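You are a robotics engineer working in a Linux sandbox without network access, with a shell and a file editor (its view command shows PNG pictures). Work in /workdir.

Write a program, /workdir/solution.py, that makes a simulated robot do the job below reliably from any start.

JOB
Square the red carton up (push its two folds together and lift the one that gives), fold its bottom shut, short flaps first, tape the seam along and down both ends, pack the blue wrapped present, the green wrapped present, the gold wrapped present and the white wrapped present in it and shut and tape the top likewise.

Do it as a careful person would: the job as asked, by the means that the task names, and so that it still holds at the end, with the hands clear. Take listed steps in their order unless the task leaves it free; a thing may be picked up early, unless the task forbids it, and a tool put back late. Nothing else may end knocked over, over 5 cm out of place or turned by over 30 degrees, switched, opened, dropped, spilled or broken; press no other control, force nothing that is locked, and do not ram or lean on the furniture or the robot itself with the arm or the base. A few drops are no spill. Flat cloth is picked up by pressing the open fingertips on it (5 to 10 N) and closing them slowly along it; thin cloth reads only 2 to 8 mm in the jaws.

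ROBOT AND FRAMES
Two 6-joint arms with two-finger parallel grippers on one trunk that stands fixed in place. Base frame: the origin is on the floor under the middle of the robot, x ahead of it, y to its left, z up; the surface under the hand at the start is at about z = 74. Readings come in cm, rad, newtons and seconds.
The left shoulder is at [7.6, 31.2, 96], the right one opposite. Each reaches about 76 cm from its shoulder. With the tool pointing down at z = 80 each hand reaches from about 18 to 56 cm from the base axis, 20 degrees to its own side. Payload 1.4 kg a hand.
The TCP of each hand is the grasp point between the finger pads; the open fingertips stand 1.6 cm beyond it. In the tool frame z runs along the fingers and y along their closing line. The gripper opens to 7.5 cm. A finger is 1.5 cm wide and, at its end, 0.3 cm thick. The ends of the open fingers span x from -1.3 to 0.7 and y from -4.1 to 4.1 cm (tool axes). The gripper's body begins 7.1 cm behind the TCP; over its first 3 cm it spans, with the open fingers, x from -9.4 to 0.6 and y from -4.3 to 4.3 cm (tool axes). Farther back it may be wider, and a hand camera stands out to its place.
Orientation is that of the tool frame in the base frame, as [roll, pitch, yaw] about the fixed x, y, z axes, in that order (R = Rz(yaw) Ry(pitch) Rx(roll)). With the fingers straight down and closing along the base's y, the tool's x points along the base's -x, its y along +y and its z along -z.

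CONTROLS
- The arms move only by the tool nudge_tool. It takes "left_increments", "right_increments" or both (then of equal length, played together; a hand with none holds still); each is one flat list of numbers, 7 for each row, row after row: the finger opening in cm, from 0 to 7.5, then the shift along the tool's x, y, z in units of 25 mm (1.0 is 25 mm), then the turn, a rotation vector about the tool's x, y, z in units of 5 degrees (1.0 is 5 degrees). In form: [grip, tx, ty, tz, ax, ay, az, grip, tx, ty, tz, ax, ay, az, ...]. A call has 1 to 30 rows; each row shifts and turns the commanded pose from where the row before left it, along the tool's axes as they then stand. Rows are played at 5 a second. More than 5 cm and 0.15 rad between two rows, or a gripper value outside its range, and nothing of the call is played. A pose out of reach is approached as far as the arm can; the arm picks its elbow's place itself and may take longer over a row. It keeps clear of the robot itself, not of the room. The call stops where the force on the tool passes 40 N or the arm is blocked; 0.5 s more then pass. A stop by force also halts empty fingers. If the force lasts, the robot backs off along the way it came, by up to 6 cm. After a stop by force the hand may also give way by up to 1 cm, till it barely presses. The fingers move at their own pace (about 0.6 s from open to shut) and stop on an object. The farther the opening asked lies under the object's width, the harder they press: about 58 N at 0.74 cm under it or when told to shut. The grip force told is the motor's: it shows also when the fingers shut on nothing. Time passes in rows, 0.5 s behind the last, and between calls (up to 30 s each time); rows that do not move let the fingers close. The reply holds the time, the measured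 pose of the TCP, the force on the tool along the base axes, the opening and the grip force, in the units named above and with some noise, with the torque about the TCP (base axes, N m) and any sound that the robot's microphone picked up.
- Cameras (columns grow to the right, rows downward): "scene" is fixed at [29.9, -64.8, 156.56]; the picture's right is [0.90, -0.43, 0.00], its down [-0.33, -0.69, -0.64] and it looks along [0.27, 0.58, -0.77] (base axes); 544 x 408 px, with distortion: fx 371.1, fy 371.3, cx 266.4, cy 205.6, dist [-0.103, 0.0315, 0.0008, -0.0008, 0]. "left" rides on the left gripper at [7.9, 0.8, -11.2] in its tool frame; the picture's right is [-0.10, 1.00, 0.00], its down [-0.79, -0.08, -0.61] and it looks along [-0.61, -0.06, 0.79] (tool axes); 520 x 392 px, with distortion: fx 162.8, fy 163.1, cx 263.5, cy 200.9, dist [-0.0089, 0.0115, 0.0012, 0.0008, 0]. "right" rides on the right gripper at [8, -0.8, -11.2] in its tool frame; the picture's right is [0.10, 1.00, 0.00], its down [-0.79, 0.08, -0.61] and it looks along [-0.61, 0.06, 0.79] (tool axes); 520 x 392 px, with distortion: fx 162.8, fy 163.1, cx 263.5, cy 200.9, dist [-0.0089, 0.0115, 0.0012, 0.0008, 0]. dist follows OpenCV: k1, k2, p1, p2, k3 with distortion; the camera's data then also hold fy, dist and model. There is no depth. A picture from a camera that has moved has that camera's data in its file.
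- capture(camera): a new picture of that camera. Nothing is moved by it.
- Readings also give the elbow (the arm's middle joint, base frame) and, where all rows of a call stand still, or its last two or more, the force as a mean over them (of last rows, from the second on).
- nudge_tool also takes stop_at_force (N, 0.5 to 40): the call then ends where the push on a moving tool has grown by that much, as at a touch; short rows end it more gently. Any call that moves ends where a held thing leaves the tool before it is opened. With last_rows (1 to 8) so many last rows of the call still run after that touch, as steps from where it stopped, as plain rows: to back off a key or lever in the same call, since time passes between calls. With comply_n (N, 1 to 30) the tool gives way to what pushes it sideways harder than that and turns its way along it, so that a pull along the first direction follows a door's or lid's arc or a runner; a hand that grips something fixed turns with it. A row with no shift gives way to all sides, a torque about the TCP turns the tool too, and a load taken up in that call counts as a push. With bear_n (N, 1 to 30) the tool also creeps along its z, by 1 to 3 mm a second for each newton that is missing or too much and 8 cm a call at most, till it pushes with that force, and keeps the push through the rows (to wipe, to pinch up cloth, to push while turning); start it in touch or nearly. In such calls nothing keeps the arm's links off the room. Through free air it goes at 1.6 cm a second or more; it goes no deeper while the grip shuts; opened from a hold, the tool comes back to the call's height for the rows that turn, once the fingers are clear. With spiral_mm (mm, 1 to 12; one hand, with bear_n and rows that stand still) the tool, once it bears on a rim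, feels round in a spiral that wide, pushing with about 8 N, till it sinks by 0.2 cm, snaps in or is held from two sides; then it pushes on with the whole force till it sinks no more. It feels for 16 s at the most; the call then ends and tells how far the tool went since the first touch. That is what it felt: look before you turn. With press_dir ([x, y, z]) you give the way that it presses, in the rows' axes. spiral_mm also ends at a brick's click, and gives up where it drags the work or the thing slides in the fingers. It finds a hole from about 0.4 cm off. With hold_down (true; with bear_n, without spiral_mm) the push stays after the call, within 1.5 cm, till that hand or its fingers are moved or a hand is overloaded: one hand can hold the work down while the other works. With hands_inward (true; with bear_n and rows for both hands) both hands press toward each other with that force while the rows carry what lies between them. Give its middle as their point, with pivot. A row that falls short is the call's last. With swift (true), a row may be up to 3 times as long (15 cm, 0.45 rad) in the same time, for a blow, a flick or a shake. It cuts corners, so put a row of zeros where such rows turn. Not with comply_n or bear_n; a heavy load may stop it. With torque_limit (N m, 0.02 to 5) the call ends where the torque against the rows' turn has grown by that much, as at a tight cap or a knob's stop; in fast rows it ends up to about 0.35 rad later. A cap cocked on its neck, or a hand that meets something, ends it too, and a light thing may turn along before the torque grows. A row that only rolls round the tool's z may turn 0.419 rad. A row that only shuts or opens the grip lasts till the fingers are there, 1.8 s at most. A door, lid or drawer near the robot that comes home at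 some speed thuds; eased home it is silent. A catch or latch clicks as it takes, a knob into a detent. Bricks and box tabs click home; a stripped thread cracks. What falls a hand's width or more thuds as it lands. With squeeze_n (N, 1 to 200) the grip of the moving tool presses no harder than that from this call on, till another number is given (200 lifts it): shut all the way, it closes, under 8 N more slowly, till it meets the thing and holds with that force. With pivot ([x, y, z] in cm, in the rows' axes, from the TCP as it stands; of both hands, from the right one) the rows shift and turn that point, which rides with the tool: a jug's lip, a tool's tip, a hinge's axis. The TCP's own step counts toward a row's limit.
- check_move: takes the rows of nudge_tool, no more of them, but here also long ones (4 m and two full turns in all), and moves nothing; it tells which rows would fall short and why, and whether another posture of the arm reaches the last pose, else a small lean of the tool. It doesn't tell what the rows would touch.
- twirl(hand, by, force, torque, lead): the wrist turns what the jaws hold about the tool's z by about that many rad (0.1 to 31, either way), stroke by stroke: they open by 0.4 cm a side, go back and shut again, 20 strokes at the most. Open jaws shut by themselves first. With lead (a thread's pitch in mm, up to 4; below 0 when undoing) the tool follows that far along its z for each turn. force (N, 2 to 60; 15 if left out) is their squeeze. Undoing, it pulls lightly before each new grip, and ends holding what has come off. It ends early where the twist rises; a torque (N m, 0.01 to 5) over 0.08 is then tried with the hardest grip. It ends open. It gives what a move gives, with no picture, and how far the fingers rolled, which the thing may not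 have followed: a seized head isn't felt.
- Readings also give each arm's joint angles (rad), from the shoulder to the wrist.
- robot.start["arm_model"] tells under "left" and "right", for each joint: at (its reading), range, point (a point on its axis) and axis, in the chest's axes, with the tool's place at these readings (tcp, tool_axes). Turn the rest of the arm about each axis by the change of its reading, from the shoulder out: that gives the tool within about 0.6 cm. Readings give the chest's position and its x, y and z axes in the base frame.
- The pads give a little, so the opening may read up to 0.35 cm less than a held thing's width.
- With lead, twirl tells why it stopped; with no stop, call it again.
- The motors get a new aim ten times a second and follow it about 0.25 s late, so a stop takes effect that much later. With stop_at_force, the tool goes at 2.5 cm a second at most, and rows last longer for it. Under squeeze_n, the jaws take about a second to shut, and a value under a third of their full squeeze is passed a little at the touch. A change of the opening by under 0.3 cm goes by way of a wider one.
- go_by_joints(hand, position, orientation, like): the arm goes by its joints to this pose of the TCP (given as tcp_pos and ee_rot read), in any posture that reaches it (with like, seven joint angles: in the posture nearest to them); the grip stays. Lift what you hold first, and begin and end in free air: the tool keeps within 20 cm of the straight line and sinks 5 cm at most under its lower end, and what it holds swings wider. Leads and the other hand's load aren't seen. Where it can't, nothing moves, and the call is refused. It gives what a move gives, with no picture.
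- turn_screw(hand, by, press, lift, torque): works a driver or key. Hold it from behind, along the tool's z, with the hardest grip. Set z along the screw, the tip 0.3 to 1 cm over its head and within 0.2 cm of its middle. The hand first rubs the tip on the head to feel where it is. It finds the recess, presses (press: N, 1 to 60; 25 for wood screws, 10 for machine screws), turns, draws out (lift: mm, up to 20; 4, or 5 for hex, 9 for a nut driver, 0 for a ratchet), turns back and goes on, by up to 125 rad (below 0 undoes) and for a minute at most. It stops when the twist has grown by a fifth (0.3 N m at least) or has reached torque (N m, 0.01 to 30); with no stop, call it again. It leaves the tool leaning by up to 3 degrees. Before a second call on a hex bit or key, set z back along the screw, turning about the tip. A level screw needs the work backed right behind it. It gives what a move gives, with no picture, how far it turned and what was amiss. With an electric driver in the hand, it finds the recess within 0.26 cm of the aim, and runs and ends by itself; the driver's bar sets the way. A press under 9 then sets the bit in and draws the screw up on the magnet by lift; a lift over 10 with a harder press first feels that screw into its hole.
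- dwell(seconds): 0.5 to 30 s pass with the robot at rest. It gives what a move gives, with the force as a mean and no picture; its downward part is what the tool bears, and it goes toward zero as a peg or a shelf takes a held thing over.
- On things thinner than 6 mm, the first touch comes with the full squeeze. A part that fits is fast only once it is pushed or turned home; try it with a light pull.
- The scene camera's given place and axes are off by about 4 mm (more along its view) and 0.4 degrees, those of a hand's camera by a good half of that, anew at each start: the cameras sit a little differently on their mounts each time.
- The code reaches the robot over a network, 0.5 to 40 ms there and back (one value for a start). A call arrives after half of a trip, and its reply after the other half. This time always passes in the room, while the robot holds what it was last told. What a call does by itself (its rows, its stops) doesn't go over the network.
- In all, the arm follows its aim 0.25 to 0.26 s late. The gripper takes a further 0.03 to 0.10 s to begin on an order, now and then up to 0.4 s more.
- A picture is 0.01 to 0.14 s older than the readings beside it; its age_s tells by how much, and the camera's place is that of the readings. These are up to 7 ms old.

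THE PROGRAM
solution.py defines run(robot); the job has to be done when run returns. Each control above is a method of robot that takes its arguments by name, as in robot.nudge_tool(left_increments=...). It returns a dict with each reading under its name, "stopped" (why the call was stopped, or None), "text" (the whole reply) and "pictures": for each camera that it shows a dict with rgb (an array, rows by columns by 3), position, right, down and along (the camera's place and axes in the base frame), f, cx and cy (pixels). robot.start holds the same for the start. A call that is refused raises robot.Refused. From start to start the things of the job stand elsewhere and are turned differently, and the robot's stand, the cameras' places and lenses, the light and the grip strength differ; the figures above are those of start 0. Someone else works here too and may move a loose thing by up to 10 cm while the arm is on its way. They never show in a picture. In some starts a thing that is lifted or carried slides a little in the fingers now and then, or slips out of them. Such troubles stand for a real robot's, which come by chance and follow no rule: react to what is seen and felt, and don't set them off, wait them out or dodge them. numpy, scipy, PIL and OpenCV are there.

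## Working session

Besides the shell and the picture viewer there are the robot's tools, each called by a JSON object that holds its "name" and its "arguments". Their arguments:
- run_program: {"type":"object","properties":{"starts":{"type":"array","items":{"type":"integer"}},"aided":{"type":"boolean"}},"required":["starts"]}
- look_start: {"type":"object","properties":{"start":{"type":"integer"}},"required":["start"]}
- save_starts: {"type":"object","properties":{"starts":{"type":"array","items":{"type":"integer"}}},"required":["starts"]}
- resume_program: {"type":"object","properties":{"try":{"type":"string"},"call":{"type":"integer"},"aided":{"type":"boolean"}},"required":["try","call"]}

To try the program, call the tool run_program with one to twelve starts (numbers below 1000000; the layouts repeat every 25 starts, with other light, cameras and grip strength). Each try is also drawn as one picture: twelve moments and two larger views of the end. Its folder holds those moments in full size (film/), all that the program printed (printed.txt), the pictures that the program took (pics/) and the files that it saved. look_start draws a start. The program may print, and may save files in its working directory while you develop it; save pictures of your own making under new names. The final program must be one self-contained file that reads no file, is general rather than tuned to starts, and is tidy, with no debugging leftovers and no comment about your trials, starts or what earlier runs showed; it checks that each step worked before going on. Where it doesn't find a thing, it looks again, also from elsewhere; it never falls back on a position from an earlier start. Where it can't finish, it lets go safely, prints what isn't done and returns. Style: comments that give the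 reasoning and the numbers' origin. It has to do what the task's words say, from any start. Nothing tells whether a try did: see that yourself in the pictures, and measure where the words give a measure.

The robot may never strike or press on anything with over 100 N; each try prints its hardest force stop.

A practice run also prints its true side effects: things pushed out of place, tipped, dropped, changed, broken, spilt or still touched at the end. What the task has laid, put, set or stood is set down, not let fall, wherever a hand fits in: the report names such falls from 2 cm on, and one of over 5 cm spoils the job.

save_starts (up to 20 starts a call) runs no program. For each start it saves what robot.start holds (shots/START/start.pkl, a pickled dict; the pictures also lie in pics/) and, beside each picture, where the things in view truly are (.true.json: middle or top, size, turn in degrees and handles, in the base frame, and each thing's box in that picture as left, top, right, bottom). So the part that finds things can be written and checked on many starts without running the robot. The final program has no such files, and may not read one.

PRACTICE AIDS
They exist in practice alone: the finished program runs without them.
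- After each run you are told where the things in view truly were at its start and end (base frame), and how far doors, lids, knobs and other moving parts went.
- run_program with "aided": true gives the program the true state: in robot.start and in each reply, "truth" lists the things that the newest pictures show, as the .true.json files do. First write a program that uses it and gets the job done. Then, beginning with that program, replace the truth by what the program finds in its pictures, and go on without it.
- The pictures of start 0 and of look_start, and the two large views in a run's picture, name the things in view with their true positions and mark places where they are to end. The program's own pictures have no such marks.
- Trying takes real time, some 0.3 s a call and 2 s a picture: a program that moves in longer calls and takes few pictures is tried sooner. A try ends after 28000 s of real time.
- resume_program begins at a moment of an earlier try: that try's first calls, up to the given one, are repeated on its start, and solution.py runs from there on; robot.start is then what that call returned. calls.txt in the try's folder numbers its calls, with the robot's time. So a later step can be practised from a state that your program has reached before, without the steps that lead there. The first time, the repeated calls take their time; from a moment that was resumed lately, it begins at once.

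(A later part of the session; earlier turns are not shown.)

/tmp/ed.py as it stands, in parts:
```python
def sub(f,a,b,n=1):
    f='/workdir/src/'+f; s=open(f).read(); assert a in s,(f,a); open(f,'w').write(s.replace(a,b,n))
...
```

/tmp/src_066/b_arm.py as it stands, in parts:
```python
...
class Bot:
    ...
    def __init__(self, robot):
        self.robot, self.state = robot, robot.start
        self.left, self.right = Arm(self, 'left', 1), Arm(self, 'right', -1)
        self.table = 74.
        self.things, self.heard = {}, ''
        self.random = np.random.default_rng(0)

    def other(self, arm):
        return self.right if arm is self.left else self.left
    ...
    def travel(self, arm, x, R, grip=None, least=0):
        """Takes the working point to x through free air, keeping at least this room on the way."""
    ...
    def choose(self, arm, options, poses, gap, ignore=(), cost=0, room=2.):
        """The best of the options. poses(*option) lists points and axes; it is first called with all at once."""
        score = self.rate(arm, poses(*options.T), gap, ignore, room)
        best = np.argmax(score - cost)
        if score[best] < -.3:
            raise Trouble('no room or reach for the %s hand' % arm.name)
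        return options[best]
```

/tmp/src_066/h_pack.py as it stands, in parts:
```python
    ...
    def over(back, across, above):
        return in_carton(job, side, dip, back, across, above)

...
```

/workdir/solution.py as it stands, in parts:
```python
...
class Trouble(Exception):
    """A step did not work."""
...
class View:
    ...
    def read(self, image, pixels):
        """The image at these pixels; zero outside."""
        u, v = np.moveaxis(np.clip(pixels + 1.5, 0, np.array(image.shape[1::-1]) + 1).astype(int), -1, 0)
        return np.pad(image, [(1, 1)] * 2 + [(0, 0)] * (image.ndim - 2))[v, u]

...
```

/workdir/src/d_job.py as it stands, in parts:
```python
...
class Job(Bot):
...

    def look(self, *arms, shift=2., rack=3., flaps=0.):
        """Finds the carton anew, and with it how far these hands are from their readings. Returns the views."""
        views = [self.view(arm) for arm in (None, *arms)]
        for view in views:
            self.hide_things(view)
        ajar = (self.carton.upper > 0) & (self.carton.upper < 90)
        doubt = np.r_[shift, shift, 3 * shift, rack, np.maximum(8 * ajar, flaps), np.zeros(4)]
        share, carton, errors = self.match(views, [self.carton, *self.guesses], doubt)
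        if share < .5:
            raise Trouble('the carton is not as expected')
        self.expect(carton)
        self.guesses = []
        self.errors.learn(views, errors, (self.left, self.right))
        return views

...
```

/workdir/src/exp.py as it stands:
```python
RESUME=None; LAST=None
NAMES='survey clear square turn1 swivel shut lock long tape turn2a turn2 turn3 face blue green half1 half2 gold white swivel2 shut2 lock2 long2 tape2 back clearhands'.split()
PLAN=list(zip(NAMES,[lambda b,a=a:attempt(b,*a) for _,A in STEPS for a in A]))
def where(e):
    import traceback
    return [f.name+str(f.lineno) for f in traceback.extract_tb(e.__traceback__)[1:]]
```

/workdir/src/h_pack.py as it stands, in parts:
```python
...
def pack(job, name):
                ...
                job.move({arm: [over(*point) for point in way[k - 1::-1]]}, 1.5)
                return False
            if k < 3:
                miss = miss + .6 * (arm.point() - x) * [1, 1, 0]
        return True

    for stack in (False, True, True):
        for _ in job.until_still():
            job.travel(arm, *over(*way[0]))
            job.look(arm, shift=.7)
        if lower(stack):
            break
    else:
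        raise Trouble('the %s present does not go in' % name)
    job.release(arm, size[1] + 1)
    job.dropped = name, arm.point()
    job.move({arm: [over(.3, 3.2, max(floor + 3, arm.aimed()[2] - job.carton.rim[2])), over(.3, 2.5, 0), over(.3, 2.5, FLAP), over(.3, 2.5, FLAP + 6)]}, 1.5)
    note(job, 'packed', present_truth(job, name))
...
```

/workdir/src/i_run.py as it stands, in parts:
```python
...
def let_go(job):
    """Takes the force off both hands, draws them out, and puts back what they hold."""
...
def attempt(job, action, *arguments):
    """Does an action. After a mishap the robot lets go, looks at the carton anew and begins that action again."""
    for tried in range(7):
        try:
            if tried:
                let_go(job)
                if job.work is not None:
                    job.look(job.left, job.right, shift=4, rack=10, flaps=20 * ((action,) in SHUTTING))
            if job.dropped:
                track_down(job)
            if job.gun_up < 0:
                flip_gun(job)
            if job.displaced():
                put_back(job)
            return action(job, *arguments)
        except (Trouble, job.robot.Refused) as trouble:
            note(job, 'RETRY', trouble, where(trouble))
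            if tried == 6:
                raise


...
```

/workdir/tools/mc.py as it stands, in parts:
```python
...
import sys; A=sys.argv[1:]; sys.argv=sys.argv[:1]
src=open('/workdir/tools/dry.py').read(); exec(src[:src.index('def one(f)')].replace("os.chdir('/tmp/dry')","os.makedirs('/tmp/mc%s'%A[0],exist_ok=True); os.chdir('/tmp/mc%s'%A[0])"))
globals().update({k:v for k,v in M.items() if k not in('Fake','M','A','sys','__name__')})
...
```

View /workdir/view/a.jpg

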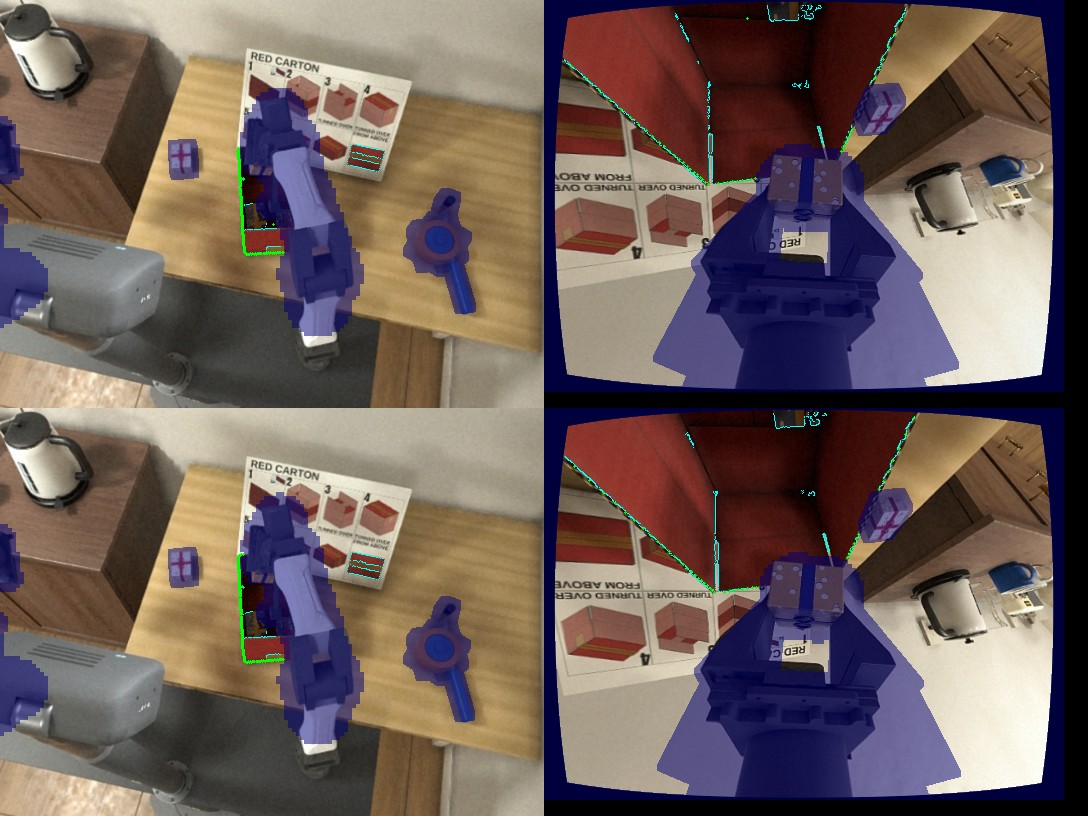

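```bash
cd /workdir && cat > /tmp/e2.py <<'E'
import sys; sys.path.insert(0,'/workdir/tools')
from ed import *
sub('d_job.py',"def look(self, *arms, shift=2., rack=3., flaps=0.):","def look(self, *arms, shift=2., rack=3., flaps=0., least=.5):")
sub('d_job.py',"        if share < .5:\n            raise Trouble('the carton is not as expected')","        if share < least:\n            raise Trouble('the carton is not as expected')")
sub('h_pack.py',"""            job.travel(arm, *over(*way[0]))
            job.look(arm, shift=.7)""","""            job.travel(arm, *over(*way[0]))
            job.look(arm, shift=.7, least=.35)       # the arm hides most of the carton from the fixed camera""")
sub('b_arm.py',"        self.random = np.random.default_rng(0)\n","        self.random = np.random.default_rng(0)\n        self.variety = 0                  # how much chance counts in a choice, so that what has failed is not just repeated\n")
sub('b_arm.py',"best = np.argmax(score - cost)\n        if score[best] < -.3","best = np.argmax(score - cost + self.variety * self.random.random(len(score)))\n        if score[best] < -.3")
sub('i_run.py',"""        try:
            if tried:
                let_go(job)""","""        job.variety = .08 * max(tried - 1, 0)
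        try:
            if tried:
                let_go(job)""")
E
python3 /tmp/e2.py; cat src/dev.py | sed -n 1,60p; cat src/[a-z]_*.py src/dev.py src/exp.py > solution.py; head -1 src/exp.py; python3 -c "import ast;ast.parse(open('/workdir/solution.py').read())"
```

```text
# ---- development only
import pickle, os, copy, glob, time
np.set_printoptions(precision=2, suppress=True, linewidth=170)
LOG=open('log.txt','w') if __name__!='offline' else None
def log(*a): print(*a,file=LOG,flush=True)
def f1(v,d=1): return ','.join('%.*f'%(d,x) for x in v)
QUIET=[True]
def freeze(b):
    return copy.deepcopy(dict(job={k:v for k,v in b.__dict__.items() if k not in('robot','state','left','right')},arms={a.name:{k:v for k,v in a.__dict__.items() if k!='bot'} for a in (b.left,b.right)}))
def plain(x):
    if isinstance(x,(Box,Carton,Errors)): return {'__c':type(x).__name__,**x.__dict__}
    if isinstance(x,dict): return {k:plain(v) for k,v in x.items()}
    if isinstance(x,list): return [plain(v) for v in x]
    return x
def fancy(x):
    if isinstance(x,dict) and '__c' in x: o=object.__new__(globals()[x['__c']]); o.__dict__.update({k:v for k,v in x.items() if k!='__c'}); return o
    if isinstance(x,dict): return {k:fancy(v) for k,v in x.items()}
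    if isinstance(x,list): return [fancy(v) for v in x]
    return x
def thaw(b,d):
    for a in d['arms'].values(): a.setdefault('taken',None); a.setdefault('lost',False)
    d=fancy(d); b.__dict__.update(d['job'])
    for n in PRESENTS: b.sizes.setdefault(n,np.array(PRESENTS[n][0],float))
    for a in (b.left,b.right): a.__dict__.update(d['arms'][a.name])
class Tap:
    def __init__(s,r): s.r=r; s.start=r.start; s.Refused=r.Refused; s.n=0; s.rec=[]; s.bot=None; s.last=r.start; s.marks={}; s.T={}
    def __getattr__(s,k):
        def call(**kw):
            before=plain(freeze(s.bot)) if k=='capture' else None
            r=getattr(s.r,k)(**kw); s.n+=1; s.last={**s.last,**r}; b=s.bot
            s.rec.append({**{k:v for k,v in s.last.items() if k!='pictures'},'what':k,'kw':kw if k=='capture' else None,'n':s.n,'job':before})
            extra=[l[:110] for l in r['text'].split('\n') if l and not l.startswith(('time_s','left_','right_','chest','taken','stops so')) and 'allow a turn' not in l]
            if extra: log('   !!',s.n,extra)
            if k=='nudge_tool' and not QUIET[0]:
                b.state=r
                log(s.n,' | '.join('%s %s e %s F %s g%.1f'%(a.name[0],f1(a.point()),f1(a.point()-a.aimed()),f1(a.pushing(),0),a.gap()) for a in (b.left,b.right) if a.name+'_increments' in kw),state(b))
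            return r
        return call
    def dump(s): pickle.dump(s.rec,open('rec.pkl','wb')); pickle.dump(s.marks,open('marks.pkl','wb'))
def parts(b): return {t['name'][4:].replace('carton ',''):t for t in b.robot.last.get('truth',[]) if 'red carton' in t['name']}
def true_centre(b):
    T=parts(b)
    for p,q in (('carton','back wall'),('left wall','right wall'),('left wall','back wall')):
        if p in T and q in T and (q!='back wall' or p=='carton'): return (np.array(T[p]['centre'])+T[q]['centre'])/2
def state(b):
    T=parts(b); c=T.get('carton'); C=true_centre(b)
    if not T: return ''
    return 'T %s/%s r%s %s'%(f1(C) if C is not None else '-','%.0f'%c['yaw'] if c else '-','%.0f'%T['left wall']['now'] if 'left wall' in T else '-',' '.join('%s%.0f'%(''.join(w[0] for w in k.split()[:2]),t['now']) for k,t in sorted(T.items()) if 'flap' in k and abs(t['now'])>2.5))
def note(b,*a): log(b.robot.n,*a,state(b))
def truth(b,name): return [t for t in b.robot.last.get('truth',[]) if t['name']==name]
def shot(b,c): return b.robot.capture(camera=c)['pictures'][c]
def _wrap():
    m,ch,nt=Job.match,Bot.choose,Job.note
    def match(s,views,guesses,doubt):
        t=time.process_time(); r=m(s,views,guesses,doubt); c=r[1]
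        log(s.robot.n,'see %s/%.0f r%.0f f%s q%.2f'%(f1(c.centre),c.yaw,c.rack,f1(c.upper,0),r[0]),*['%s %s'%(v.arm.name[0],f1(e)) for v,e in zip(views,r[2][0].reshape(-1,6)) if v.arm],state(s),'%.0fs'%(time.process_time()-t) if time.process_time()-t>2 else ''); return r
    def choose(s,arm,options,poses,gap,ignore=(),cost=0,room=2.):
        sc=s.rate(arm,poses(*options.T),gap,ignore,room); k=np.argmax(sc-cost); log('   pick',sys._getframe(1+(os.getcwd()=='/tmp/dry')).f_code.co_name,arm.name,'%.2f'%sc[k],options[k]); return ch(s,arm,options,poses,gap,ignore,cost,room)
RESUME=None; LAST=None
```

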